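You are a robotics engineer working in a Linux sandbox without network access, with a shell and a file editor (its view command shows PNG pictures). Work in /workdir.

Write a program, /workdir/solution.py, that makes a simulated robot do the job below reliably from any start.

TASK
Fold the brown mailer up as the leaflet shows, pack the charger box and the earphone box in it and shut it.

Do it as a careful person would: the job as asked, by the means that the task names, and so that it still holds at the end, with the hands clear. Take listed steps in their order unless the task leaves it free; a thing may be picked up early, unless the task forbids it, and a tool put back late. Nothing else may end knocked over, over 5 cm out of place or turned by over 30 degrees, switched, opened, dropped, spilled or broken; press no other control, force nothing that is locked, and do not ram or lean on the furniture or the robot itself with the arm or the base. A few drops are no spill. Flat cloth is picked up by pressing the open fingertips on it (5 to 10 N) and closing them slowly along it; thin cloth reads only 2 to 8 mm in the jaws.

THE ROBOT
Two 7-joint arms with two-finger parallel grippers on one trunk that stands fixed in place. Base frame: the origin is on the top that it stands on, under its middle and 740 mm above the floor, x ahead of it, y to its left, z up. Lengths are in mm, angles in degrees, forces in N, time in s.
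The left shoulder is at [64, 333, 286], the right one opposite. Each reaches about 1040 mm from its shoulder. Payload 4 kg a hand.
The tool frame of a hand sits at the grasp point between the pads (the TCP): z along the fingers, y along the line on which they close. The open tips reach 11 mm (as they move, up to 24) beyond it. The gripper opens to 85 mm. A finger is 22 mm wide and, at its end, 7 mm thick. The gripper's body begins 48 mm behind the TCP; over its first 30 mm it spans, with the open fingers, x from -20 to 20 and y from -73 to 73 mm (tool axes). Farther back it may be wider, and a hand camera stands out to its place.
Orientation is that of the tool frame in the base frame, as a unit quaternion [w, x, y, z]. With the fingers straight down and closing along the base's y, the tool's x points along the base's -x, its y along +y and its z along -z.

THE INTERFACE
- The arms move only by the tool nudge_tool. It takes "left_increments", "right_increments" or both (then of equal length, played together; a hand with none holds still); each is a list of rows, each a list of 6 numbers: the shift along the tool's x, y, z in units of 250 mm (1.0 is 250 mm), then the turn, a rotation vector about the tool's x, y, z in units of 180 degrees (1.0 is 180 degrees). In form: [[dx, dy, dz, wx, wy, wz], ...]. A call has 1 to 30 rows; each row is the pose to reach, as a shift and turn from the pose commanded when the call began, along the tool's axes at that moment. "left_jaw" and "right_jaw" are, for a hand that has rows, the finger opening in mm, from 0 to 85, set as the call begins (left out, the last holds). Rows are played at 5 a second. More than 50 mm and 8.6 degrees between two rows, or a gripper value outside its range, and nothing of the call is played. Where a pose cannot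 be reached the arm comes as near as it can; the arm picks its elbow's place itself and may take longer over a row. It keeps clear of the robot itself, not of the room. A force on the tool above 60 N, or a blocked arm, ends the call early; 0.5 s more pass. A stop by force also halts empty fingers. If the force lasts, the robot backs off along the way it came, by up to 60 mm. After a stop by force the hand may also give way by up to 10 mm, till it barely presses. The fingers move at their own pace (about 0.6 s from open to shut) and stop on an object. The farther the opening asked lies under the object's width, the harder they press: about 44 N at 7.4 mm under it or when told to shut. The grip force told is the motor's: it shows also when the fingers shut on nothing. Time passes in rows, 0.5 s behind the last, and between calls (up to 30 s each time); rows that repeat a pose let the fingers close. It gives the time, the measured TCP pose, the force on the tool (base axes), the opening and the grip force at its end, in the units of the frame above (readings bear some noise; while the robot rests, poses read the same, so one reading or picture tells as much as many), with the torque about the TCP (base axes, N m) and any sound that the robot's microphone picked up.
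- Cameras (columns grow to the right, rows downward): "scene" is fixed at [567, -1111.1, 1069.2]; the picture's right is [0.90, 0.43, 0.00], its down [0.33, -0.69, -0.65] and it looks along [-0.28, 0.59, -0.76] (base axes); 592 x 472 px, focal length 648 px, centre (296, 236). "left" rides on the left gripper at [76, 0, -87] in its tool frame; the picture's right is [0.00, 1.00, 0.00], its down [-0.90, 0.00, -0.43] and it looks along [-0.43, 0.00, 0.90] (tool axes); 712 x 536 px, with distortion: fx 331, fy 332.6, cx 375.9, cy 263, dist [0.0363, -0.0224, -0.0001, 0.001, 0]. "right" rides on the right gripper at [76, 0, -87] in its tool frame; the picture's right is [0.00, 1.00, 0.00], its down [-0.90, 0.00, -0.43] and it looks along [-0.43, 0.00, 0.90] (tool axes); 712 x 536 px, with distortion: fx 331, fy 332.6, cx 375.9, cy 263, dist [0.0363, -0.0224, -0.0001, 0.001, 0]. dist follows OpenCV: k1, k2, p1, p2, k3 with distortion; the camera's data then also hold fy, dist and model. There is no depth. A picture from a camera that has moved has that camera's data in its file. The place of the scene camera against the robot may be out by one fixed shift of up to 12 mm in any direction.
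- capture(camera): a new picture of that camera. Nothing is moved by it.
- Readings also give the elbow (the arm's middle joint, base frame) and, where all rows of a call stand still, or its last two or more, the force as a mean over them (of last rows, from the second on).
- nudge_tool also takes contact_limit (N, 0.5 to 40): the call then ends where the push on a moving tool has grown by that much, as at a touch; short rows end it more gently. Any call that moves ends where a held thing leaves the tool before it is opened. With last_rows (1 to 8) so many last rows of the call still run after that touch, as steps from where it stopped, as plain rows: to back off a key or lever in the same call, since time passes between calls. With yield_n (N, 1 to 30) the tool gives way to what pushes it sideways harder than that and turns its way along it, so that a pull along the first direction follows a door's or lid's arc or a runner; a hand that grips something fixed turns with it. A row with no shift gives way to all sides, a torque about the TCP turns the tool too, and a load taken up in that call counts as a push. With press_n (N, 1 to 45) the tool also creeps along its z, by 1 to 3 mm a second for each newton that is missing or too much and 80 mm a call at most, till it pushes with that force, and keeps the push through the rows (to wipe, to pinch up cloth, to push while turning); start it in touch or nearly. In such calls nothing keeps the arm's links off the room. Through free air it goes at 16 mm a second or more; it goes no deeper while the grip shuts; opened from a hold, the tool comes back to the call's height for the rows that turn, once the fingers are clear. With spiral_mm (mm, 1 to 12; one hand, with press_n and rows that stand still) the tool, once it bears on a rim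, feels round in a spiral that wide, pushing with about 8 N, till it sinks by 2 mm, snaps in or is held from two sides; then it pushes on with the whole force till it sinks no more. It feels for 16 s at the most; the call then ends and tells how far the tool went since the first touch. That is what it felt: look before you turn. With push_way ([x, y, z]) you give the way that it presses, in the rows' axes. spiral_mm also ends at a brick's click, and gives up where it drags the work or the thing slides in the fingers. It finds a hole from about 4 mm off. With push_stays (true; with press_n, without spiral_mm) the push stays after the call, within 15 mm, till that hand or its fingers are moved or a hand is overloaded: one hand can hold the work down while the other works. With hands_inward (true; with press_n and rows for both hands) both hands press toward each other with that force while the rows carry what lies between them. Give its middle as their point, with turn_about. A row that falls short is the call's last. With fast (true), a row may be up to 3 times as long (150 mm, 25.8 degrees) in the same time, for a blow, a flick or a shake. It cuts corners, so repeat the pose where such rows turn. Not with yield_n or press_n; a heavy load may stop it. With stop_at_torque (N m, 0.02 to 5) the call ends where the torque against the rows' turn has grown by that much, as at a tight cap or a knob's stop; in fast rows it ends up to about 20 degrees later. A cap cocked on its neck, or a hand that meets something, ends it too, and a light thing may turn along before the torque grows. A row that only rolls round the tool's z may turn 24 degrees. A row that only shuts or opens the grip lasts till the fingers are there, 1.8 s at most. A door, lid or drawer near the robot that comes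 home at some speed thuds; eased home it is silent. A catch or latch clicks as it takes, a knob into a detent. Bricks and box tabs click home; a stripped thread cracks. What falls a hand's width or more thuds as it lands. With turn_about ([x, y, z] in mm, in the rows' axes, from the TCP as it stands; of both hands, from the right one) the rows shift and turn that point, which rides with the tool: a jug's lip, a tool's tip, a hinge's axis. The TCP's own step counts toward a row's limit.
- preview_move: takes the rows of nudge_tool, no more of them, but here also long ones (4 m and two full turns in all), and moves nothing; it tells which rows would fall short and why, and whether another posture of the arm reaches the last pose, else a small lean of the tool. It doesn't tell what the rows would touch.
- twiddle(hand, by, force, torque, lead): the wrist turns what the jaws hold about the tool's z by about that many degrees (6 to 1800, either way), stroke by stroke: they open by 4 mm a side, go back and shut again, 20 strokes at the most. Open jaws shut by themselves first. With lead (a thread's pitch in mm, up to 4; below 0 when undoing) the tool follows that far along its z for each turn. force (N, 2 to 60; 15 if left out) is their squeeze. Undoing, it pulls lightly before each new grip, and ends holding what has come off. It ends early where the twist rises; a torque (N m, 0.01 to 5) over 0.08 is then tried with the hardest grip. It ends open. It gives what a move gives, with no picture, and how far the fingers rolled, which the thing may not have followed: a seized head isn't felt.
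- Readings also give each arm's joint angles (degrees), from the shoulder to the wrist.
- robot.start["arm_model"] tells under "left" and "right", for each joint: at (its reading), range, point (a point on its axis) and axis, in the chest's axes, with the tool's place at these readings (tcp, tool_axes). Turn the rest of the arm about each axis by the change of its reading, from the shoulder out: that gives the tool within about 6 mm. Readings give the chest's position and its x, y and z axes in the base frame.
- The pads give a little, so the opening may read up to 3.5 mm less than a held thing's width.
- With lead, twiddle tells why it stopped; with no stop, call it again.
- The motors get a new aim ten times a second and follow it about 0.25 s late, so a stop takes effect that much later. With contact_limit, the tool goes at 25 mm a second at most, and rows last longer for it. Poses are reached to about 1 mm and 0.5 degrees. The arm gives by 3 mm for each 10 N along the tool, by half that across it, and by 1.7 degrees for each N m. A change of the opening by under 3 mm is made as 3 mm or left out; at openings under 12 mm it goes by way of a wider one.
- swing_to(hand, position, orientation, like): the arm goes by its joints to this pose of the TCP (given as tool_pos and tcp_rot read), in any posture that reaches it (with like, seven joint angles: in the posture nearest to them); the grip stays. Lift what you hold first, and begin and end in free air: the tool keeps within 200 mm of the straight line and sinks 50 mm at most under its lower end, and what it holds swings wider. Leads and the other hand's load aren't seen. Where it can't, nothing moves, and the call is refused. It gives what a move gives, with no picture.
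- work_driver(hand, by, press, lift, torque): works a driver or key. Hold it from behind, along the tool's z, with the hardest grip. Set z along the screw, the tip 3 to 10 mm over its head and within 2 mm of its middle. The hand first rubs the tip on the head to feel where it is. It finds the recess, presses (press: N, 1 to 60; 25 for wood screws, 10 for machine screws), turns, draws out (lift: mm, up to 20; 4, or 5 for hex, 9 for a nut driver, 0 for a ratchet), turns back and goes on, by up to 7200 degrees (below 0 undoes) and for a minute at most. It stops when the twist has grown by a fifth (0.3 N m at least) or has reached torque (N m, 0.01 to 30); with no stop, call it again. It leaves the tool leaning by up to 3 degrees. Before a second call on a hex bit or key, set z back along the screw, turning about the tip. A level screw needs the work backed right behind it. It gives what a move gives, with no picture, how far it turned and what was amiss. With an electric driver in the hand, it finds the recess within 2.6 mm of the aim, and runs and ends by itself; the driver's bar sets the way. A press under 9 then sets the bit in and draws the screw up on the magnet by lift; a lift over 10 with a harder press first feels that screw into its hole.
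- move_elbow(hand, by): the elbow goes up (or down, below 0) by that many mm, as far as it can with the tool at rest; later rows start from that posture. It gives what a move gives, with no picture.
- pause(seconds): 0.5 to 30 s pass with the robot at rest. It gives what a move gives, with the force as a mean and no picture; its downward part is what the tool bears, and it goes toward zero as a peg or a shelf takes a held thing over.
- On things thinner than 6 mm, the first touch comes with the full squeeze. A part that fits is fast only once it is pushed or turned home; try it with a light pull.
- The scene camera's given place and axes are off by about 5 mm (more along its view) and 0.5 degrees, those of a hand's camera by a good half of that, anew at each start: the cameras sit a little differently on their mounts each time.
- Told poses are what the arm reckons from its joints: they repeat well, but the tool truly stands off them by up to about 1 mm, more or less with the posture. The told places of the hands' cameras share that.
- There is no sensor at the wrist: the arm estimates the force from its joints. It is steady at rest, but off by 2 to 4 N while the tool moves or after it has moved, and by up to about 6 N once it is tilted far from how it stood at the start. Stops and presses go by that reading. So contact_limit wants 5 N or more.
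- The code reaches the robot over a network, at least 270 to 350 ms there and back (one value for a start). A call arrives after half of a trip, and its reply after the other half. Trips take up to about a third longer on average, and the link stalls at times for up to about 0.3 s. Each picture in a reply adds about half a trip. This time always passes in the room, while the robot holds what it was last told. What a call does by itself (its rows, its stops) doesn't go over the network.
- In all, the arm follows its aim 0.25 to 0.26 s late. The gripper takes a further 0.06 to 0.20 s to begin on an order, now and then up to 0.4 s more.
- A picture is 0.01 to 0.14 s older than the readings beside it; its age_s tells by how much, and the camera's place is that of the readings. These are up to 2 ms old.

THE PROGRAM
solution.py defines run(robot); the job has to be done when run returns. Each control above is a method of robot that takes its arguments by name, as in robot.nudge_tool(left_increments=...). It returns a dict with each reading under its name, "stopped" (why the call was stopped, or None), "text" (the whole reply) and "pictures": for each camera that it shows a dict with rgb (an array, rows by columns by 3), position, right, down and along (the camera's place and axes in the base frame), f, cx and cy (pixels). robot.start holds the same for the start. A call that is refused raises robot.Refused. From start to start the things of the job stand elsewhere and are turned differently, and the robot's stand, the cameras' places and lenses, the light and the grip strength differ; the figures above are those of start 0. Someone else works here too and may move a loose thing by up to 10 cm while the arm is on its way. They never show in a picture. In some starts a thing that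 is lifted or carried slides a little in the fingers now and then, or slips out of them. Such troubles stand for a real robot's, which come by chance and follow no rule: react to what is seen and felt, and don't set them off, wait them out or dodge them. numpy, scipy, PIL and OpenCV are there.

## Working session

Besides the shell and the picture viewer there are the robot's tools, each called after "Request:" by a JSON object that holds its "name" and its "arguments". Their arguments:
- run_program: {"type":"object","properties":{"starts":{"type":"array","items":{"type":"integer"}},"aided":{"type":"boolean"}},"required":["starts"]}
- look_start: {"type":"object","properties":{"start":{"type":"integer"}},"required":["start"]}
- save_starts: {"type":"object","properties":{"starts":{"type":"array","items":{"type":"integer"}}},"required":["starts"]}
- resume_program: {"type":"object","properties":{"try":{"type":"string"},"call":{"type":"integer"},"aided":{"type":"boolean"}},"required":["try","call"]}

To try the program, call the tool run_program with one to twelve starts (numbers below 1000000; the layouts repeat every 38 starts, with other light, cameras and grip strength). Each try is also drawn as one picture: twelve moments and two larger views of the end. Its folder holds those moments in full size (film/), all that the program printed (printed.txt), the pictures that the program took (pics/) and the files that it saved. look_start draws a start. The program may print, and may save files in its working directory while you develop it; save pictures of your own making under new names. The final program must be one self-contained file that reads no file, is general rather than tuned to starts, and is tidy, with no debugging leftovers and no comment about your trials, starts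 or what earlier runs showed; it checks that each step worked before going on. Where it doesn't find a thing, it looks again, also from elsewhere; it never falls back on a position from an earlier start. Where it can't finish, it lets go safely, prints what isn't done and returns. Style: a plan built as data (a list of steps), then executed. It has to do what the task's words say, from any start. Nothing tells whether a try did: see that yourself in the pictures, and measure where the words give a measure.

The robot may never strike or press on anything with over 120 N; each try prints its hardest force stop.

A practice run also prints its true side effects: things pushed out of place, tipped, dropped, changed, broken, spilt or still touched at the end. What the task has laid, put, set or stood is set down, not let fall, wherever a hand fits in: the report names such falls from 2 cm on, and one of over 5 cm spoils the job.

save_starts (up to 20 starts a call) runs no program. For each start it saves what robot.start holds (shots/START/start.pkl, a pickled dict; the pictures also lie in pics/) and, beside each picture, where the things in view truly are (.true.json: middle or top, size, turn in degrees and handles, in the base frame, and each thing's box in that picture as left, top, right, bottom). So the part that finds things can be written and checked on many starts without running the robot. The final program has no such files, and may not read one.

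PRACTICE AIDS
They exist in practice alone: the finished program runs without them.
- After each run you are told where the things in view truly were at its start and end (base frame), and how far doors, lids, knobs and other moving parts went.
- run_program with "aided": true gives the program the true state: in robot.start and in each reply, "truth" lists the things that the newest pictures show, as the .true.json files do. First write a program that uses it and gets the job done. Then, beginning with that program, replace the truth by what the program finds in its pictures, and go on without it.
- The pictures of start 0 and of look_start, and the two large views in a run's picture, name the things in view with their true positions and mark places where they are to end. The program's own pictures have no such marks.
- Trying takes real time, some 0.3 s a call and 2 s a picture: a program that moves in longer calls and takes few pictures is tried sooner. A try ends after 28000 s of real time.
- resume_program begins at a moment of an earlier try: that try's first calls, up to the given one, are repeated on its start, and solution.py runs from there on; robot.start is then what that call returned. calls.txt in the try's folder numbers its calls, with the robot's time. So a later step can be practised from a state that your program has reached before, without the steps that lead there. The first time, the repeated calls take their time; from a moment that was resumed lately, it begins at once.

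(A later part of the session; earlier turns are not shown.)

```bash
cd /workdir; sed -n 330,640p src/p6_job.py; cat dev/log.py dev/na.py dev/h.py
```

```text
        def allowed(places):
            spots = places * [1, 1, 0]
            return np.min([scene.inset(spots), scene.room_gap(spots) - 20]
                          + [scene.box_gap(spots, other) - 15 for other in scene.boxes if other != name]
                          + [box_gap(to_local(scene.mailer, spots), -TRAY, TRAY)], 0) > 0
        place = find_box(views, name, centre, reach, allowed)
        if place is not None:
            scene.boxes[name] = place
        return place is not None

    def spot_packed(self, views, name):
        """Look for a box in the tray in these views.  Returns whether it lies there."""
        place = find_packed(views, name, self.scene.mailer, self.scene.packed.values())
        if place is not None:
            self.scene.packed[name] = place
        return place is not None

    def seek_box(self, name, near):
        """Look for a box all over the table, beginning near that place."""
        scene = self.scene
        scene.boxes.pop(name, None)
        spots = to_base(scene.table, lattice(TABLE - 140, (5, 3), 0))
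        spots = spots[(scene.room_gap(spots) > 40) & (spots[:, 0] > -60) & (norm(spots) < 900)]
        for spot in [near * [1, 1, 0], *spots[np.argsort(norm(spots[:, :2] - near[:2]))]]:
            hand = self.free_hand(spot)
            self.view_from(hand, [spot + lattice((110, 110), (5, 5), 10)])
            views = self.look("scene", hand)
            hide_card(views, scene)
            if self.spot_box(views, name, spot, 340) or (
                    scene.folds["back wall"] > 60 and self.spot_packed(views, name)):
                return
        raise Halt(f"the {name} wasn't found")


ATTEMPTS = 5


class Job(Watch):
    """Carries out the steps, checks each and tries again where one has failed."""

    def __init__(self, robot):
        super().__init__(robot)
        self.costs = {}         # for each step, what each place of the grid would cost
        self.carried = None     # the hand that carries a box, its name, the grip, where it lay
        self.attempts = 0       # how often the step at hand has been worked

    def grip_box(self, hand, name, grip):
        """Take a box from the table and lift it."""
        scene, expected = self.scene, self.scene.boxes[name]
        self.travel(hand, shifted(placed(expected, grip), z=70))
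        sought = not self.spot_box(self.look(hand), name, expected, 170)
        if sought:
            self.seek_box(name, expected)
        change = scene.boxes.get(name, expected + 99) - expected
        change[2] = wrap(2 * change[2]) / 2
        if norm(change) > 15:
            raise Halt(f"the {name} has been moved")
        down = placed(expected + change, grip)
        above = shifted(down, z=70)
        if sought:
            self.travel(hand, above)
        self.carried = hand, name, grip, expected + change
        del scene.boxes[name]
        stopped = self.arms.move(hand, [above, shifted(down, z=25), down], 12)
        if not stopped and self.arms.lag(hand)[Z] > -5:
            self.arms.move(hand, with_jaw(down, 0))
        if self.has_box():
            self.arms.move(hand, with_jaw(above, 0), 15)
        if not self.has_box():
            self.arms.move(hand, [with_jaw(self.arms.told[hand], BOX_OPENING), above], 20)
            raise Halt(f"the {hand} hand didn't get hold of the {name}")

    def has_box(self):
        hand, name = self.carried[:2]
        return self.arms.told[hand][JAW] == 0 and abs(self.arms.gap(hand) - BOXES[name][1] + 1) < 4.5

    def carry(self, goal):
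        """Take the box there and see how it sits in the fingers.  Returns the grip and views."""
        hand, name, grip, home = self.carried
        self.travel(hand, with_jaw(goal, 0), load_of(name, grip))
        if not self.has_box():
            raise Halt(f"the {hand} hand has lost the {name}")
        views, shape = self.look(hand), Held(name, self.arms.measured(hand))
        fit = max((align(views, shape, grip + [along, 0, 0, 0, lean, 0, 0], np.array([5, 1, 4, 1, 8, 1, 0]),
                         (9, 6, 4, 3, 2)) for along in (0, -10, 10) for lean in (0, -12, 12)),
                  key=Fit.score)
        log('   in hand', fit.state - grip, fit.doubt, round(fit.share(), 2))
        if fit.share() > 0.5:
            grip = np.where(np.abs(fit.state - grip) > 2.5 * fit.doubt + 0.5, fit.state, grip)
        self.carried = hand, name, grip, home
        axes, origin = shape.frame(grip)
        hide(views, lattice(BOXES[name][:2] / 2 - 6, (9, 5), 10) @ axes + origin, 14)
        return grip, views

    def set_down(self, place):
        hand, name, grip, _ = self.carried
        grip, _ = self.carry(shifted(placed(place, grip * LEVEL), z=45))
        down = with_jaw(placed(place, grip * LEVEL), 0)
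        if self.arms.move(hand, [shifted(down, z=12), down], 8) and not self.has_box():
            raise Halt(f"the {hand} hand has lost the {name}")
        self.arms.move(hand, with_jaw(self.arms.told[hand], BOX_OPENING))
        self.carried, self.scene.boxes[name] = None, place
        self.arms.move(hand, with_jaw(shifted(down, z=70), BOX_OPENING), 25)

    def can_carry(self, hand, name, taken, grip, goal):
        """Whether there is a way through the air to a box lying so, and with it to that pose."""
        others = replace(self.scene, boxes={k: v for k, v in self.scene.boxes.items() if k != name})
        up = unwound(hand, shifted(placed(taken, grip), z=70))
        legs = (self.arms.told[hand], up, None), (up, with_jaw(goal, 0), load_of(name, grip))
        return all(plan_route(others, hand, a, b, ASIDE[OTHER[hand]], load) is not None
                   for a, b, load in legs)

    def park(self, name, choices):
        """Move a box by the first of these choices for which there is a way through the air."""
        self.let_go()
        for hand, grip, place in choices:
            over = shifted(placed(place, grip * LEVEL), z=45)
            if self.can_carry(hand, name, self.scene.boxes[name], grip, over):
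                log('   parks', name, hand, grip, place)
                self.grip_box(hand, name, grip)
                return self.set_down(place)

    def clear(self, ground, steps):
        """Move the boxes that lie on that ground, or where they can't be taken for packing."""
        scene = self.scene
        for name in list(scene.boxes):
            ease = max(packing_room(scene, hand, name).max() for hand in HANDS)
            if scene.box_gap(ground, name).min() < 22 or ease < ENOUGH:
                needed = np.r_[ground, ground_needed(scene, steps, self.costs)]
                self.park(name, plan_parking(scene, name, needed))

    def cramped(self, step):
        return step.rooms(self.scene, self.scene.mailer[None])[0] < ENOUGH

    def make_ready(self, step, later):
        """Bring the mailer to where there is room for the step, and clear the ground for it."""
        scene, steps = self.scene, [step, *later]
        if handles(scene.folds) and self.cramped(step):
            costs = self.costs[step.name]
            if isinstance(step, Pack):
                costs = costs + cost_of(step.rooms(scene, GRID))
            legs = plan_drag(scene, costs)
            self.clear(trail(scene.folds, np.concatenate([leg[2] for leg in legs])), steps)
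            for hand, grip, places in legs:
                log('   drag', hand, grip, places[-1])
                self.drag(hand, grip, places)
                if scene.folds["front wall"] > 40:
                    self.see_mailer(self.look("scene", hand))
                else:
                    self.let_go()       # the flap pushes the blank off as it springs back
                    self.inspect(hand)
        for _ in range(0 if handles(scene.folds) else 4):
            stroke = plan_shove(scene, step)[1]
            if stroke.any():
                log('   shove', stroke)
                self.clear(trail(scene.folds, between(scene.mailer, scene.mailer + stroke)), steps)
                self.inspect(self.shove(stroke))
            if not stroke.any() or not self.cramped(step):
                break
        if isinstance(step, Fold):
            self.clear(footprint(step, scene.mailer) if handles(scene.folds)
                       else ground_needed(scene, steps, self.costs), steps)

    def fold(self, step):
        scene = self.scene
        room, index, way, take = best_ways(scene, step, scene.mailer[None], self.held)[0]
        hand, strokes, hold = HANDS[int(index)], step.ways[int(way)], step.holds[int(take)]
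        log(' room %.1f' % room, hand, 'hold', hold, 'way', strokes[1].keys[0])
        if room < -8:
            raise Halt("there is no room for the hands")
        step.awkward[int(way)] += 6         # should it come to another attempt, vary it
        step.awkward[:, int(take)] += 12
        self.take_hold(OTHER[hand], hold)
        self.travel(hand, self.at(strokes[0].keys[0]))
        self.confirm(self.look(*CAMERAS), 10)
        log(' work')
        self.attempts += 1
        self.strike(hand, strokes)
        scene.mailer = scene.mailer + np.r_[turned(np.array([0, -step.slides / 2]), scene.mailer[2]), 0]
        self.check(step, hand)

    def check(self, step, hand):
        """See how far the step's panels have got."""
        guesses = [{name: step.before[name] + share * (angle - step.before[name])
                    for name, angle in step.sets.items()} for share in (1, 0.75, 0.5, 0.25, 0)]
        self.scene.folds = {**self.scene.folds, **step.sets}
        self.inspect(hand, list(step.goal), [*guesses, *step.mishaps])

    def choose_grip(self, step):
        """The hand and grip for packing a box.  If there is none, the box is brought nearer."""
        scene, name = self.scene, step.name
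        in_tray = step.in_tray(scene, scene.mailer[None])[0]
        rooms = np.minimum(in_tray[:, None], [packing_room(scene, hand, name) for hand in HANDS])
        log(' room', rooms.ravel())
        for best in np.argsort(-rooms, None)[:5]:
            index, end, choice = np.unravel_index(best, rooms.shape)
            hand, grip, taken = HANDS[index], step.grips[choice], scene.boxes[name] + [0, 0, 180 * end]
            if rooms.flat[best] > -4 and self.can_carry(
                    hand, name, taken, grip, self.at(step.strokes(grip)[0].keys[0])):
                scene.boxes[name] = taken
                return hand, grip
        packer = HANDS[in_tray.max(-1).argmax()]
        self.park(name, plan_parking(scene, name, footprint(step, scene.mailer), packer))
        raise Halt(f"the {name} couldn't be taken where it lay")

    def pack(self, step):
        scene, name = self.scene, step.name
        self.let_go()
        hand, meant = self.choose_grip(step)
        self.grip_box(hand, name, meant)
        grip, views = self.carry(self.at(step.strokes(meant)[0].keys[0]))
        if (np.abs(grip - meant) > [10, 9, 7, 9, 9, 9, 9]).any():
            raise Halt(f"the {name} has slid in the fingers")
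        self.confirm(views + self.look("scene"), 25)
        log(' work')
        self.attempts += 1
        self.strike(hand, step.strokes(grip))
        self.carried = None
        self.view_from(hand, [to_base(scene.mailer, lattice((70, 40), (8, 5), 24)), self.card_marks()])
        views = self.look("scene", hand)
        self.see_mailer(views)
        hide_card(views, scene)
        if not self.spot_packed(views, name):
            self.seek_box(name, scene.mailer)

    def recover(self, step):
        """After a mishap: free the hands, and see again where everything is."""
        self.let_go()
        if self.carried and self.has_box():
            self.set_down(self.carried[3])
        if self.carried:
            (hand, name, *_), self.carried = self.carried, None
            self.seek_box(name, self.arms.told[hand][:3])
        hand = min(HANDS, key=lambda hand: norm(self.arms.told[hand][:2] - self.scene.mailer[:2]))
        if isinstance(step, Fold) and self.attempts:
            self.check(step, hand)
        else:
            self.inspect(hand)

    def reached(self, step):
        """Whether the step is done; after two attempts the least that will do is enough."""
        if isinstance(step, Pack):
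            return step.name in self.scene.packed
        return all(self.scene.folds[name] >= (good if self.attempts < 2 else least)
                   for name, (least, good) in step.goal.items())

    def renewed(self, step):
        """The step, made again if a failed attempt has left its panels elsewhere."""
        if step.anew:
            folds = {**step.before, **{name: self.scene.folds[name] for name in step.sets}}
            if max(abs(folds[name] - step.before[name]) for name in step.sets) > 6:
                step = step.anew(folds)
                step.prepare(folds)
        return step

    def carry_out(self, step, later):
        self.attempts, trouble, reason = 0, None, "it didn't stay so"
        for _ in range(4 * ATTEMPTS):
            try:
                if trouble:
                    trouble = self.recover(step)
                else:
                    step = self.renewed(step) if self.attempts else step
                    self.make_ready(step, later)
                    (self.pack if isinstance(step, Pack) else self.fold)(step)
            except Halt as mishap:
                trouble = reason = mishap
                log('HALT', mishap)
            if not trouble and self.reached(step):
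                return
            if not trouble and self.attempts == ATTEMPTS:
                break
        raise Halt(reason)

    def withdraw(self):
        """Let go of everything and take both hands up and away."""
        for action in (self.let_go, lambda: self.carried and self.has_box() and self.set_down(self.carried[3]),
                       *(lambda hand=hand: self.step_back(hand) for hand in HANDS)):
            try:
                action()
            except Halt as trouble:
                print(f"While withdrawing: {trouble}.")

    def step_back(self, hand):
        if self.scene.mailer is not None and self.arms.told[hand][Z] < 200:
            self.make_room(hand, pose(*self.scene.mailer[:2], 150, 0), always=True)


def run(robot):
    job, steps = Job(robot), None
    try:
        job.survey()
        steps = make_plan(job.scene)
        job.costs = outlook(replace(job.scene, boxes={}), steps)
        while steps:
            log('==', steps[0].name)
            job.carry_out(steps[0], steps[1:])
            steps.pop(0)
        print("The mailer is folded, packed and shut.")
    except (Halt, robot.Refused) as trouble:
        print(f"Stopped: {trouble}.  Not done:",
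              ", ".join(step.name for step in steps) if steps else "the whole job")
    job.withdraw()

# ---- dev logging
import time as _time
np.set_printoptions(precision=1, suppress=True, linewidth=220)
LOG=open('log.txt','w')
PEND=[]
def log(*a):
    if PEND: print(PEND.pop(),file=LOG)
    print(*a,file=LOG,flush=True)
_play=Arms.play
def _logged(self,paths,*a,**k):
    r=_play(self,paths,*a,**k)
    if "robot's body" in self.reading['text']:
        B={h:posture(h,self.measured(h))[0] for h in HANDS}; G=norm(B['left'][:,None]-B['right'])-RADII[:,None]-RADII
        log('   BODY mutual',G.min(),np.unravel_index(G.argmin(),G.shape),'stand',[stand_gap(B[h]) for h in HANDS],[(self.measured(h),np.array(self.reading[h+'_joint angles']),B[h][ELBOW]-self.reading[h+'_elbow']) for h in HANDS])
    if PEND:
        for h in paths:
            if norm(self.lag(h))>1.4: PEND[0]+=' lag%s'%np.round(self.lag(h),1)
        print(PEND.pop(),file=LOG,flush=True)
    return r
Arms.play=_logged
SH={'right inner wall':'Ri','right wall top':'Rt','right outer wall':'Ro','right front ear':'Rfe','right back ear':'Rbe','right lid wing':'Rw','left inner wall':'Li','left wall top':'Lt','left outer wall':'Lo','left front ear':'Lfe','left back ear':'Lbe','left lid wing':'Lw','front wall':'F','back wall':'B','lid':'Lid','tuck flap':'T'}
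def tstr(r):
    out=[]
    for x in sorted(r.get('truth',[]) or [],key=lambda x:SH.get(x['name'][13:],'')):
        n=x['name']
        if n=='brown mailer': out.append('M%d,%d,%d y%d t%d'%(*x['centre'],x['yaw'],x['tilt']))
        elif n[13:] in SH and abs(x['now'])>=1: out.append('%s=%d'%(SH[n[13:]],x['now']))
    return ' '.join(out)
class Spy:
    def __init__(s,r): s.r=r; s.start=r.start; s.Refused=r.Refused; s.n=0; s.truth=r.start.get('truth')
    def __getattr__(s,name):
        f=getattr(s.r,name)
        def call(**k):
            r=f(**k); s.n+=1
            if r.get('truth'): s.truth=r['truth']
            if name=='swing_to': log('   SWING',k['hand'],np.array(k['like']),'->',np.array(r[k['hand']+'_joint angles']),np.array(r[k['hand']+'_tool_pos'])-k['position'],r['time_s'],r['stopped'])
            if name in('nudge_tool','pause','move_elbow'):
                hs=[h for h in HANDS if h+'_increments' in k]
                fs=' '.join('%s[%d %d %d]'%(h[0],*r[h+'_contact_force']) for h in HANDS)
                extra=[l for l in r['text'].split('\n') if 'reach' in l or 'short' in l]
                if PEND: print(PEND.pop(),file=LOG,flush=True)
                PEND.append(' '.join(map(str,('  #%d %.0fs'%(s.n,r['time_s']),name[:5],''.join(h[0].upper()+str(len(k[h+'_increments']))+' g%.1f'%r[h+'_finger_gap'] for h in hs),fs,tstr(r),r['stopped'] or '',r.get('sound') or '',*extra))))
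            return r
        return call
ASSIST=False

# ---- dev harness: logs vision against truth, substitutes truth where ASSIST says so
import pickle as _pk, traceback as _tb
ASSIST=globals().get('ASSIST',True)
REC={'caps':{},'calls':[]}
TN={'flap':'tuck flap','left wing':'left lid wing','right wing':'right lid wing'}
SHORT={n:SH.get(TN.get(n,n),n) for n in PANELS}
KNOWN={}
def truth_now():
    for x in SPY.truth or []: KNOWN[x['name']]=x
    if not SPY.truth: return None
    fresh={x['name'] for x in SPY.truth}
    m=KNOWN['brown mailer']
    return dict(mailer=np.array([*m['centre'][:2],m['yaw']],float),folds={n:KNOWN.get('brown mailer '+TN.get(n,n),{}).get('now',0.0) for n in PANELS},
        fresh={n for n in PANELS if ('brown mailer '+TN.get(n,n)).replace(' floor','') in fresh}|(fresh&set(BOXES)),
        boxes={n:np.array([*KNOWN[n]['centre'][:2],KNOWN[n]['yaw'],KNOWN[n]['centre'][2],KNOWN[n]['tilt']],float) for n in BOXES if n in KNOWN})
def wrapm(cls,name,f):
    old=getattr(cls,name); setattr(cls,name,lambda self,*a,**k:f(old,self,*a,**k))
def _views(old,E,reply):
    vs=old(E,reply)
    for v in vs:
        v.id=(SPY.n,v.camera); REC['caps'][v.id]=dict(reading={k:x for k,x in E.arms.reading.items() if k not in('pictures','truth')},truth=truth_now()); REC['greys']=E.greys
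    return vs
wrapm(Eyes,'views_of',_views)
def _rec(J,kind,views,**k):
    REC['calls'].append(dict(kind=kind,step=getattr(J,'now',''),views=[v.id for v in views],scene=_pk.loads(_pk.dumps(J.scene.__dict__)),flaws=dict(J.eyes.flaws),truth=truth_now(),**k)); REC['greys']=J.eyes.greys
    _pk.dump(REC,open('rec.pkl','wb'))
def _see(old,J,views,*a,**k):
    _rec(J,'see',views,args=a,kw=k); t=_time.process_time(); sc=J.scene
    try: fit=old(J,views,*a,**k)
    except Halt: raise
    except Exception:
        if not ASSIST: raise
        log(_tb.format_exc()); fit=None
    T=truth_now(); head='   see %s %.1fs %s'%([v.id[0] for v in views],_time.process_time()-t,fit and '%.2f n%d lead%d'%(fit.share(),len(fit.met),min(fit.lead,99)))
    if T is None:
        log(head,sc.mailer,' '.join('%s=%d'%(SHORT[n],x) for n,x in sc.folds.items() if abs(x)>3)); return fit
    e=sc.mailer-T['mailer']; e[2]=wrap(e[2]); bad={n:(sc.folds[n],T['folds'][n]) for n in T['fresh']&set(PANELS) if abs(sc.folds[n]-T['folds'][n])>5}
    log(head,'err',e,' '.join('%s %d/%d'%(SHORT[n],*x) for n,x in bad.items()))
    if ASSIST:
        if fit is None or norm(e[:2])>4 or abs(e[2])>3: log('   SUBST place'); sc.mailer=sc.mailer-e
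        sc.folds={**sc.folds,**{n:x[1] for n,x in bad.items()}}
        if fit is None: fit=Fit(np.r_[sc.mailer,list(sc.folds.values())],np.zeros(30),np.ones(99),99)
    return fit
wrapm(Watch,'see_mailer',_see)
_find_box=find_box
def find_box(views,name,centre,reach,allowed,rise=0.0):
    _rec(JOB,'box',views,name=name,centre=centre,reach=reach,rise=rise)
    p=_find_box(views,name,centre,reach,allowed); T=truth_now()
    if T and name in T['boxes']:
        b=T['boxes'][name]; e=None if p is None else np.r_[p[:2]-b[:2],wrap(2*(p[2]-b[2]))/2]
        log('   found',name,p,'err',e,'z,tilt',b[3:],'in mailer',to_local(T['mailer'],b[:3]*[1,1,0])[:2])
        there=name in T['fresh'] and norm(b[:2]-centre[:2])<reach and allowed(b[None,:3])[0]
        if ASSIST and there and (e is None or norm(e[:2])>4 or abs(e[2])>5): log('   SUBST box'); p=b[:3].copy()
    else: log('   found',name,p,None if p is None or not rise else to_local(JOB.scene.mailer,p*[1,1,0]))
    return p
_find_packed=find_packed
def find_packed(views,name,mailer,others):
    _rec(JOB,'packed',views,name=name); T=truth_now()
    if T and name in T['boxes']: log('   truly',to_local(T['mailer'],T['boxes'][name][:3]*[1,1,0])[:2],T['boxes'][name][3:])
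    return _find_packed(views,name,mailer,others)
def _carry(old,J,goal):
    g,views=old(J,goal); T=truth_now(); hand,name=J.carried[:2]; _rec(J,'held',views,hand=hand,name=name,grip=g,pose=J.arms.measured(hand))
    if T and name in T['boxes']:
        ax,og=Held(name,J.arms.measured(hand)).frame(g); b=T['boxes'][name]; log('   held err',og+ax[2]*BOXES[name][2]/2-b[[0,1,3]],'tilt',b[4])
    return g,views
wrapm(Job,'carry',_carry)
def _co(old,J,step,later):
    J.now=step.name; _pk.dump(dict(scene=J.scene.__dict__,flaws=J.eyes.flaws,greys=J.eyes.greys,held=J.held,anchor=J.anchor,told=J.arms.told,steps=[s.name for s in (step,*later)]),open('state_%d.pkl'%SPY.n,'wb'))
    if not hasattr(J,'dumped'): J.dumped=1; _pk.dump({k:np.float32(v) for k,v in J.costs.items()},open('costs.pkl','wb'))
    log('   at call',SPY.n); old(J,step,later)
wrapm(Job,'carry_out',_co)
def _vf(old,J,h,*a):
    p=old(J,h,*a); log('   view',h,p); return p
wrapm(Watch,'view_from',_vf)
def _init(old,J,r):
    global JOB; JOB=J; old(J,r)
wrapm(Job,'__init__',_init)
_run=run
def run(robot):
    global SPY; SPY=Spy(robot)
    try: _run(SPY)
    except Exception: log(_tb.format_exc()); print(_tb.format_exc()[-600:])
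    log('END',truth_now())
```

```bash
cd /workdir; ls runs | tail -30; cat dev/lib.py dev/fake.py /tmp/bx.py /tmp/d4.py; cat dev/vt.py
```

```text
044_start76
044_start78
044_start81
044_start87
044_start94
045_start78
046_start78
047_start78
048_start81
049_start116
049_start118
049_start119
049_start120
049_start124
049_start126
049_start127
049_start132
049_start143
049_start146
050_start119
051_start153
051_start155
051_start160
051_start161
051_start166
051_start167
051_start168
051_start169
051_start170
051_start171
import sys,os,pickle,glob,re
import numpy as np
np.set_printoptions(precision=1,suppress=True,linewidth=220)
G={'log':lambda *a:None}
src=os.environ.get('SRC','/workdir/src')
for f in sorted(glob.glob(src+'/p[1-6]_*.py')): exec(compile(open(f).read(),f,'exec'),G)
globals().update(G)
def states(run):
    out=[]
    for f in sorted(glob.glob(run+'/state_*.pkl'),key=lambda f:int(re.findall(r'state_(\d+)',f)[0])):
        s=pickle.load(open(f,'rb')); s['n']=int(re.findall(r'state_(\d+)',f)[0]); s['S']=Scene(**s['scene']); out.append(s)
    return out
# dry run on a kinematic fake robot with a ray-cast world: python3 dev/fake.py K [blind]
import sys,time,pickle,os,traceback
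for f in ('p1_robot','p2_world','p3_steps','p4_planner','p5_vision','p6_job'): exec(compile(open(f'/workdir/src/{f}.py').read(),f,'exec'))
np.set_printoptions(precision=1,suppress=True,linewidth=200)
LAY=pickle.load(open('/workdir/dev/lay.pkl','rb'))
RAYS={}
class Fake:
    class Refused(Exception): pass
    def __init__(s,k,render=True):
        s.start=pickle.load(open(f'/workdir/shots/{k}/start.pkl','rb')); s.state={k:v for k,v in s.start.items() if k!='pictures'}; s.n=0; s.t=0; s.pics=0
        s.state['stopped']=None; s.state['text']=''; L=LAY[k]; s.cams=s.start['pictures']
        s.w=Scene(L['table'],L['leaflet'],L['brown mailer'].copy()); s.box={n:(L[n].copy(),0) for n in BOXES}; s.inhand=None; s.grip=None; s.render=render; s.lastpics=[]
        if render: s.start={**s.start,'pictures':{c:s.picture(c) for c in CAMERAS}}
    def pose(s,h): return pose_of(s.state[h+'_tool_pos'],s.state[h+'_tcp_rot'],0)
    def nudge_tool(s,**k):
        s.n+=1; st=s.state=dict(s.state); dt=0
        for h in HANDS:
            if h+'_increments' in k:
                rows=np.array(k[h+'_increments']); R=Rotation.from_quat(np.roll(st[h+'_tcp_rot'],-1)); dt=len(rows)*0.2+0.9; assert len(rows)<=30
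                d=np.diff(np.r_[np.zeros((1,6)),rows],axis=0); assert norm(d[:,:3]).max()*250<50, d
                rr=Rotation.from_rotvec(np.r_[np.zeros((1,3)),rows[:,3:]]*np.pi); assert np.degrees((rr[:-1].inv()*rr[1:]).magnitude()).max()<8.6, np.degrees((rr[:-1].inv()*rr[1:]).magnitude())
                if h+'_jaw' in k:
                    assert 0<=k[h+'_jaw']<=85
                    st[h+'_finger_gap']=max(k[h+'_jaw'],2); p=s.pose(h)
                    if k[h+'_jaw']==0:
                        for n,(b,z) in s.box.items():
                            if z==0 and p[Z]<20 and norm(p[:2]-b[:2])<40:
                                g=placed(np.array([0,0,-b[2]]),shifted(p,*-b[:2])); s.inhand=(h,n,g); st[h+'_finger_gap']=BOXES[n][1]-1
                        q=to_local(s.w.mailer,p[:3])
                        if abs(q[0])<5 and abs(q[2]-GRIP_HEIGHT)<3: s.grip=(h,q,p[YAW]-s.w.mailer[2])
                    else:
                        if s.grip and s.grip[0]==h: s.grip=None
                        if s.inhand and s.inhand[0]==h:
                            _,n,g=s.inhand; s.inhand=None; t=p[YAW]-g[YAW]; b=np.r_[p[:2]-turned(g,t),t]; q=to_local(s.w.mailer,b*[1,1,0])
                            s.box[n]=(np.r_[q[:2]+[22*(q[0]>0),0],t-s.w.mailer[2]],3) if (abs(q[:2])<TRAY[:2]).all() else (b,0)
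                st[h+'_tool_pos']=st[h+'_tool_pos']+R.apply(rows[-1,:3]*250)
                st[h+'_tcp_rot']=np.roll((R*rr[-1]).as_quat(),1)
                p=s.pose(h); b,room,j7=posture(h,p)
                if room<-10: log('   !! room',h,room,p)
                st[h+'_elbow']=b[ELBOW]; st[h+'_joint angles']=[0]*6+[SIGN[h]*j7]
                st[h+'_contact_force']=[0,0,HOLD_FORCE*(p[Z]<-3 or 50<p[Z]<72)]
                if s.grip and s.grip[0]==h and s.dragging:
                    t=p[YAW]-s.grip[2]; s.w.mailer=np.r_[p[:2]-turned(s.grip[1],t),t]
        s.t+=dt; return st
    dragging=False
    def pause(s,seconds): s.t+=seconds+.4; return s.state
    def move_elbow(s,**k): s.t+=2; return s.state
    def capture(s,camera):
        s.t+=.6; s.pics+=1; return {'pictures':{camera:s.picture(camera)} if s.render else {}}
    def picture(s,c):
        P=dict(s.cams[c])
        if c!='scene':
            R=Rotation.from_quat(np.roll(s.state[c+'_tcp_rot'],-1)).as_matrix()
            P.update(position=s.state[c+'_tool_pos']+R@[76,0,-87],right=R@[0,1,0],down=R@[-cos(25.5),0,-sin(25.5)],along=R@[-sin(25.5),0,cos(25.5)])
        H,W=P['rgb'].shape[:2]
        if c not in RAYS:
            K=np.array([[P['f'],0,P['cx']],[0,P.get('fy',P['f']),P['cy']],[0,0,1.]]); g=np.float32(stack(*np.meshgrid(np.arange(W),np.arange(H)))).reshape(-1,1,2)
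            u=cv2.undistortPoints(g,K,np.array(P.get('dist',np.zeros(5)),float)).reshape(H,W,2); RAYS[c]=np.float32(stack(u[...,0],u[...,1],1))
        A=np.float32([P['right'],P['down'],P['along']]); D=RAYS[c]@A; o=np.float32(P['position'])
        im=np.tile(np.float32([120,115,80]),(H,W,1)); zb=np.full((H,W),1e9,np.float32); v=View(c,P,np.zeros((0,4)),{c:np.zeros(6)})
        def poly(Q,col,tex=False):
            Q=np.float32(Q); n=np.cross(Q[1]-Q[0],Q[2]-Q[1]); n/=norm(n); sl=np.s_[:,:]
            if ((Q-o)@A[2]).min()>30:
                px=v.project(along_sides(Q,40)[0].tolist()+Q.tolist()+0*o if 0 else np.r_[along_sides(Q,40)[0],Q])[0]; lo=np.maximum(px.min(0)-6,0).astype(int); hi=np.maximum(px.max(0)+6,0).astype(int); sl=np.s_[lo[1]:hi[1],lo[0]:hi[0]]
            d=D[sl]; t=((Q[0]-o)@n)/(d@n+1e-9); X_=o+t[...,None]*d; ok=(t>0)&(t<zb[sl])
            for a,b in zip(Q,np.roll(Q,-1,0)): ok&=(X_-a)@np.cross(n,b-a)>=-1e-3
            m=n*np.sign((o-Q[0])@n); cc=np.float32(col)*(.72+.28*(m@[.45,.3,.84]))*np.ones(ok.shape+(1,),np.float32)
            if tex: cc*=1-.3*(np.sin((X_-Q[0])@(Q[1]-Q[0])/norm(Q[1]-Q[0])*.8)>.3)[...,None]*(norm(X_-Q.mean(0))<30)[...,None]
            im[sl][ok]=cc[ok]; zb[sl][ok]=t[ok]
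        w=s.w; poly(to_base(w.table,rectangle(TABLE,0)),[120,120,122]); poly(to_base(w.leaflet,board((-1,1),(0,265))[[0,1,3,2]]),[200,200,200])
        for x in(-.64,0,.64):
            for z in(42,120,196): poly(to_base(w.leaflet,board((x-.15,x+.15),(z-20,z+20))[[0,1,3,2]]-[0,1,0]),[170,135,90])
        for n,(M,sh) in panel_frames(w.folds).items():
            if n:
                O=PANELS[n].outline; O=O[ConvexHull(O[:,:2]).vertices]
                for dz in(-1.4,1.4): poly(to_base(w.mailer,(O+dz*UP)@M.T+sh),[170,130,85])
        for n,(b,z) in s.box.items():
            for k,f in enumerate(np.array(box_faces(n))+z*UP):
                if s.inhand and s.inhand[1]==n: ax,og=Held(n,s.pose(s.inhand[0])).frame(s.inhand[2]); f=f@ax+og
                else: f=to_base(w.mailer,to_base(b,f)) if z else to_base(b,f)
                poly(f,[40,130,130] if n[0]=='e' else [215,215,215],k==0)
        P['rgb']=np.uint8(np.clip(blurred(im,.7),0,255)); s.lastpics=(s.lastpics+[P['rgb']])[-6:]; return P
T0=time.time()
def log(*a): print('%4.0f %4.0f'%(R.t,time.time()-T0),*a,flush=True)
def wrapm(cls,name,f):
    old=getattr(cls,name); setattr(cls,name,lambda self,*a,**k:f(old,self,*a,**k))
def _drag(old,J,*a):
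    J.take_hold(*a[:2]); R.dragging=True
    try: old(J,*a)
    finally: R.dragging=False
wrapm(Hands,'drag',_drag)
def _shove(old,J,st): h=old(J,st); R.w.mailer=R.w.mailer+st*.45; return h
wrapm(Hands,'shove',_shove)
def _fold(old,J,step): J.step=step; old(J,step); J.step=None
wrapm(Job,'fold',_fold)
def _strike(old,J,*a):
    old(J,*a)
    if getattr(J,'step',None): R.w.folds={**R.w.folds,**J.step.sets}
wrapm(Hands,'strike',_strike)
def _see(old,J,views,*a):
    if not R.render:
        J.scene.mailer,J.scene.folds=R.w.mailer.copy(),dict(R.w.folds); return Fit(np.r_[R.w.mailer,list(R.w.folds.values())],np.zeros(30),np.ones(99),99)
    t=time.time(); fit=old(J,views,*a)
    e={n:int(J.scene.folds[n]-R.w.folds[n]) for n in PANELS if abs(J.scene.folds[n]-R.w.folds[n])>4}
    log('   see',len(views),'%.1fs'%(time.time()-t),fit and '%.2f'%fit.share(),J.scene.mailer-R.w.mailer,e); return fit
wrapm(Watch,'see_mailer',_see)
def _vf(old,J,h,*a):
    t=R.t; p=old(J,h,*a); log('   view',h,p,'%.0fs'%(R.t-t)); return p
wrapm(Watch,'view_from',_vf)
def _tr(old,J,hand,goal,load=None):
    try: old(J,hand,goal,load)
    except Halt:
        log('   no route',hand,J.arms.told[hand],goal,'other',J.arms.told[OTHER[hand]],'mailer',J.scene.mailer,air_room(J.scene,hand,np.array([J.arms.told[hand],goal]),J.body(OTHER[hand]),load))
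        pickle.dump((J.scene.__dict__,hand,J.arms.told,goal,load),open(f'/tmp/noroute_{sys.argv[1]}.pkl','wb')); raise
wrapm(Hands,'travel',_tr)
if __name__=='__main__':
    R=Fake(int(sys.argv[1]),len(sys.argv)<3)
    if not R.render:
        def survey(J):
            sc=J.scene; a=J.arms; sc.table,sc.leaflet,sc.mailer=R.w.table,R.w.leaflet,R.w.mailer.copy(); sc.boxes={n:b.copy() for n,(b,z) in R.box.items()}
            a.play({h:a.path(h,[with_jaw(shifted(a.told[h],z=330-a.told[h][Z]),85),SURVEY[0]*[1,SIGN[h],1,SIGN[h],1,1,1],SURVEY[1]*[1,SIGN[h],1,SIGN[h],1,1,1]]) for h in HANDS})
        Watch.survey=survey
        def find_box(views,name,centre,reach,allowed,rise=0):
            b,z=R.box[name]
            return None if bool(z)!=bool(rise) else np.r_[to_base(R.w.mailer,b*[1,1,0])[:2],b[2]+R.w.mailer[2]] if z else b.copy()
        def find_packed(views,name,mailer,others):
            b,z=R.box[name]; return b if z else None
        def align(views,shape,guess,*a): return Fit(guess,guess*0,np.zeros(1))
    _outlook=outlook
    def outlook(sc,steps):
        f=f'/tmp/outlook_{sys.argv[1]}.pkl'
        if not os.path.exists(f): pickle.dump(_outlook(sc,steps),open(f,'wb'))
        return pickle.load(open(f,'rb'))
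    try: run(R)
    finally:
        log('END calls',R.n,'pics',R.pics)
        if R.render: cv2.imwrite('/tmp/v.png',np.vstack([np.hstack([cv2.resize(i,(356,268)) for i in R.lastpics[j:j+3]]) for j in(0,3)])[:,:,::-1])
exec(open('/workdir/dev/vt.py').read())
import os
out=[]
for run in sorted(os.listdir('/workdir/runs')):
    if run[:3] not in ('049','051'): continue
    R=Run(run)
    for c in R.calls:
        if c['kind']!='box' or not c['truth']: continue
        name=c['name']; vs=R.views(c); S=Scene(**c['scene'])
        if c['reach']==340: hide_card(vs,S)
        half, top = BOXES[name][:2] / 2, BOXES[name][2]
        look = "teal" if name == "earphone box" else "printed white"
        inside = np.r_[lattice(half - 7, (7, 4), top), lattice(half - 7, (5, 3), 0)]
        places, scores = search(vs, look, inside, along_sides(rectangle(half + 26, top / 2), 30)[0], c['centre'], c['reach'], np.arange(0, 180, 10.0), 4)
        spots=places*[1,1,0]
        ok=np.min([S.inset(spots), S.room_gap(spots) - 20]+[S.box_gap(spots,o)-15 for o in S.boxes if o!=name]+[box_gap(to_local(S.mailer, spots), -TRAY, TRAY)],0)>0
        scores[~ok]=-9; T=c['truth']['boxes'].get(name); shape=Solid(box_faces(name),6); row=[]
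        for _ in range(3):
            place, score = places[scores.argmax()], scores.max(); scores[norm(places[:, :2] - place[:2]) < 45] = -9
            ev=evidence(vs,look,to_base(place,inside)).mean(); fits=[]
            for along, turn in BOX_STARTS:
                fits.append(align(vs, shape, place + np.r_[along * cos(place[2]), along * sin(place[2]), turn], np.array([10, 10, 15]), (12, 10, 7, 5, 3)))
                if fits[-1].share()>0.8: break
            f=max(fits,key=Fit.share); err=99 if T is None else norm(f.state[:2]-T[:2])
            out.append((run,name,c['reach'],score,ev,f.share(),len(f.met),err))
            row.append('s%.2f e%.2f f%.2f n%d err%d'%(score,ev,f.share(),len(f.met),err))
        print(run[-3:],name[:4],c['reach'],' | '.join(row),flush=True)
pickle.dump(out,open('/tmp/bx.pkl','wb'))
import sys; sys.argv=['x',sys.argv[1]]
src=open('/workdir/dev/fake.py').read().split("if __name__")[0]; exec(src)
k=int(sys.argv[1]); L=LAY[k]; sc=Scene(L['table'],L['leaflet'],L['brown mailer'].copy()); print(sc)
steps=make_plan(sc); C=pickle.load(open(f'/tmp/outlook_{k}.pkl','rb'))
for s in steps:
    c=C[s.name]; print(s.name,np.isfinite(c).sum(),c.min().round(),GRID[c.argmin()])
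for step in steps:
    sc.folds=step.before; r=step.rooms(sc,sc.mailer[None])[0]; print(step.name,r,sc.mailer)
    if handles(sc.folds) and r<ENOUGH:
        legs=plan_drag(sc,C[step.name]); sc.mailer=legs[-1][2][-1]
import sys,time,pickle,json,glob
for f in ('p1_robot','p2_world','p3_steps','p4_planner','p5_vision'): exec(open(f'/workdir/src/{f}.py').read())
np.set_printoptions(precision=1,suppress=True,linewidth=200)
def log(*a): print(*a)
KS=(38,39,40,41,42,43,45,46,48,49,51,53)
def poses_of(r): return {h:pose_of(r[h+'_tool_pos'],r[h+'_tcp_rot'],r[h+'_finger_gap']) for h in HANDS}
def survey_views(k):
    data,truth=pickle.load(open(f'/workdir/runs/041_start{k}/data.pkl','rb'))
    flaws={c:np.zeros(6) for c in CAMERAS}
    views=[View(c,p,robot_balls(r,poses_of(r)),flaws) for c,p,r in data]
    for c in CAMERAS:
        w=plain_grey([v for v in views if v.camera==c])
        for v in views:
            if v.camera==c: v.develop(w); v.white=w
    return views,{n:np.array([*t['centre'][:2],t['yaw']]) for n,t in truth.items() if 'centre' in t and 'yaw' in t}
def sheet(ims,cols,w=356):
    ims=[cv2.resize(np.uint8(np.clip(i,0,255)),(w,w*3//4),interpolation=cv2.INTER_AREA) for i in ims]
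    while len(ims)%cols: ims.append(ims[0]*0)
    cv2.imwrite('/tmp/v.png',np.vstack([np.hstack(ims[i:i+cols]) for i in range(0,len(ims),cols)])[:,:,::-1])
def draw(v,shape,state,im=None,col=(0,255,255)):
    im=np.ascontiguousarray(np.uint8(np.clip(v.rgb*1.3,0,255))) if im is None else im
    P=shape.edges(state)[0]; px,ok=v.shows(P); ok&=shape.open_to(state,v.position)
    for p in px[ok]: cv2.circle(im,tuple(np.int32(np.round(p*8))),8,col,-1,cv2.LINE_AA,3)
    return im
def perr(a,b,mod=360): return None if a is None or b is None else np.r_[a[:2]-b[:2],(a[2]-b[2]+mod/2)%mod-mod/2]

from PIL import Image
class Run:
    def __init__(s,name):
        s.dir=f'/workdir/runs/{name}'; s.rec=pickle.load(open(s.dir+'/rec.pkl','rb')); s.calls=s.rec['calls']
        ids=sorted(s.rec['caps']); files=sorted(glob.glob(s.dir+'/pics/*.png'),key=lambda f:(int(f.split('/')[-1].split('_')[0]),f))
        s.files={i:f[:-4] for i,f in zip(ids,files)}; assert all(f.endswith(i[1]) for i,f in s.files.items())
    def picture(s,id):
        f=s.files[id]; p=json.load(open(f+'.json')); p['rgb']=np.array(Image.open(f+'.png').convert('RGB')); return p
    def views(s,c,ids=None):
        vs=[]
        for id in ids or c['views']:
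            r=s.rec['caps'][id]['reading']; v=View(id[1],s.picture(id),robot_balls(r,poses_of(r)),c['flaws']); v.develop(s.rec['greys'][id[1]]); v.id=id; vs.append(v)
        L=c['scene']['leaflet']
        hide(vs,to_base(L,board(np.linspace(-1,1,22),range(0,266,17))),16)
        return vs
def tstate(c): return np.r_[c['truth']['mailer'],[c['truth']['folds'][n] for n in NAMES]]

def overlay(v,state,w=520,h=400,shape=None,reach=3):
    shape=shape or MAILER
    P=shape.edges(state)[0]; px=v.project(P)[0]
    rows,found,normals,scale,cl=matches(v,shape,state,reach); rim=shape.sight(state,v.position)[1].any(-1)[rows]
    q=px[rows] if len(rows)>5 else np.array([[0,0],v.rgb.shape[1::-1]])
    lo=q.min(0)-12; hi=q.max(0)+12; k=min(w/(hi-lo)[0],h/(hi-lo)[1]); o=(lo+hi)/2-np.array([w,h])/2/k
    im=cv2.warpAffine(np.uint8(np.clip(v.rgb*(150/np.percentile(v.rgb,70)),0,255)),np.array([[k,0,-k*o[0]],[0,k,-k*o[1]]]),(w,h),flags=cv2.INTER_CUBIC)
    f=lambda p:tuple(np.int32(np.round((p-o)*k*8)))
    for i,fo,c,r in zip(rows,found,cl,rim):
        if c>0.5: cv2.line(im,f(px[i]),f(fo),(255,255,0),1,cv2.LINE_AA,3)
        cv2.circle(im,f(px[i]),10,((0,255,255) if c>0.5 else (255,0,0)) if r else ((0,255,0) if c>0.5 else (255,0,255)),-1,cv2.LINE_AA,3)
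    cv2.putText(im,str(getattr(v,'id','')),(4,14),0,0.5,(255,0,0),1)
    return im
def tile(ims,cols):
    ims=list(ims)
    while len(ims)%cols: ims.append(ims[0]*0)
    cv2.imwrite('/tmp/v.png',np.vstack([np.hstack(ims[i:i+cols]) for i in range(0,len(ims),cols)])[:,:,::-1])
def tfolds(R,i):
    "true folds at call i; stale ones are taken from the next fresh reading"
    f={}
    for n in NAMES:
        later=[c['truth']['folds'][n] for c in R.calls[i:] if n in c['truth']['fresh']]
        cur=R.calls[i]['truth']
        f[n]=cur['folds'][n] if n in cur['fresh'] or not later or abs(later[0]-cur['folds'][n])>20 else later[0]
    return f
```

```bash
cd /workdir; for r in runs/049* runs/051*; do echo $r $(grep -o "[RL]o=-[0-9]*" $r/log.txt | sort | uniq -c | sort -t= -k2 -n | head -3 | tr '\n' ' ') $(grep -o "Lid=-[0-9]*" $r/log.txt | sort | uniq -c | sort -t= -k2 -n | head -1) $(grep -o " B=-[0-9]*" $r/log.txt | sort | uniq -c | sort -t= -k2 -n | head -1); done; grep -h "BODY" runs/0*/log.txt | cut -c1-500
```

```text
runs/049_start116 1 Lid=-3
runs/049_start118 2 Lid=-2
runs/049_start119 1 Lid=-5
runs/049_start120 1 Ro=-1 3 Lid=-2
runs/049_start124 3 Lid=-2
runs/049_start126 3 Ro=-1 1 Lid=-3
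runs/049_start127 2 Lid=-2
runs/049_start132
runs/049_start143 1 Lid=-3
runs/049_start146 1 Lid=-3
runs/051_start153 3 Ro=-1 1 Lid=-3
runs/051_start155
runs/051_start160 19 Ro=-1 1 Lid=-3
runs/051_start161 2 Lo=-14 1 Lo=-10 1 Lo=-5 1 Lid=-7 1 B=-6
runs/051_start166 2 Lid=-3
runs/051_start167 1 Lid=-5
runs/051_start168 5 Lid=-2
runs/051_start169 22 Ro=-1 1 Lid=-3
runs/051_start170 3 Lid=-2
runs/051_start171 3 Lid=-1 1 B=-2
   BODY mutual 54.29168846546051 (np.int64(18), np.int64(27)) stand [np.float64(15.612292449907144), np.float64(206.1548465540685)] [(array([ 120.4, -245.1,   76.4,   -3.8,   12.8,   -1.1,    0. ]), array([ 75. ,  50.2,  -3.7,  69.3, -10.5,  64.8, -68.8]), array([-16.3,  -3.5,   1.1])), (array([ 342.4, -433.1,  399.6,   59.9,    0.1,   -0.1,   85.2]), array([12.9, -2.9, 31.4, 87.6,  1.5, 95. , 78.4]), array([ 5. , 14.1,  0.8]))]
```

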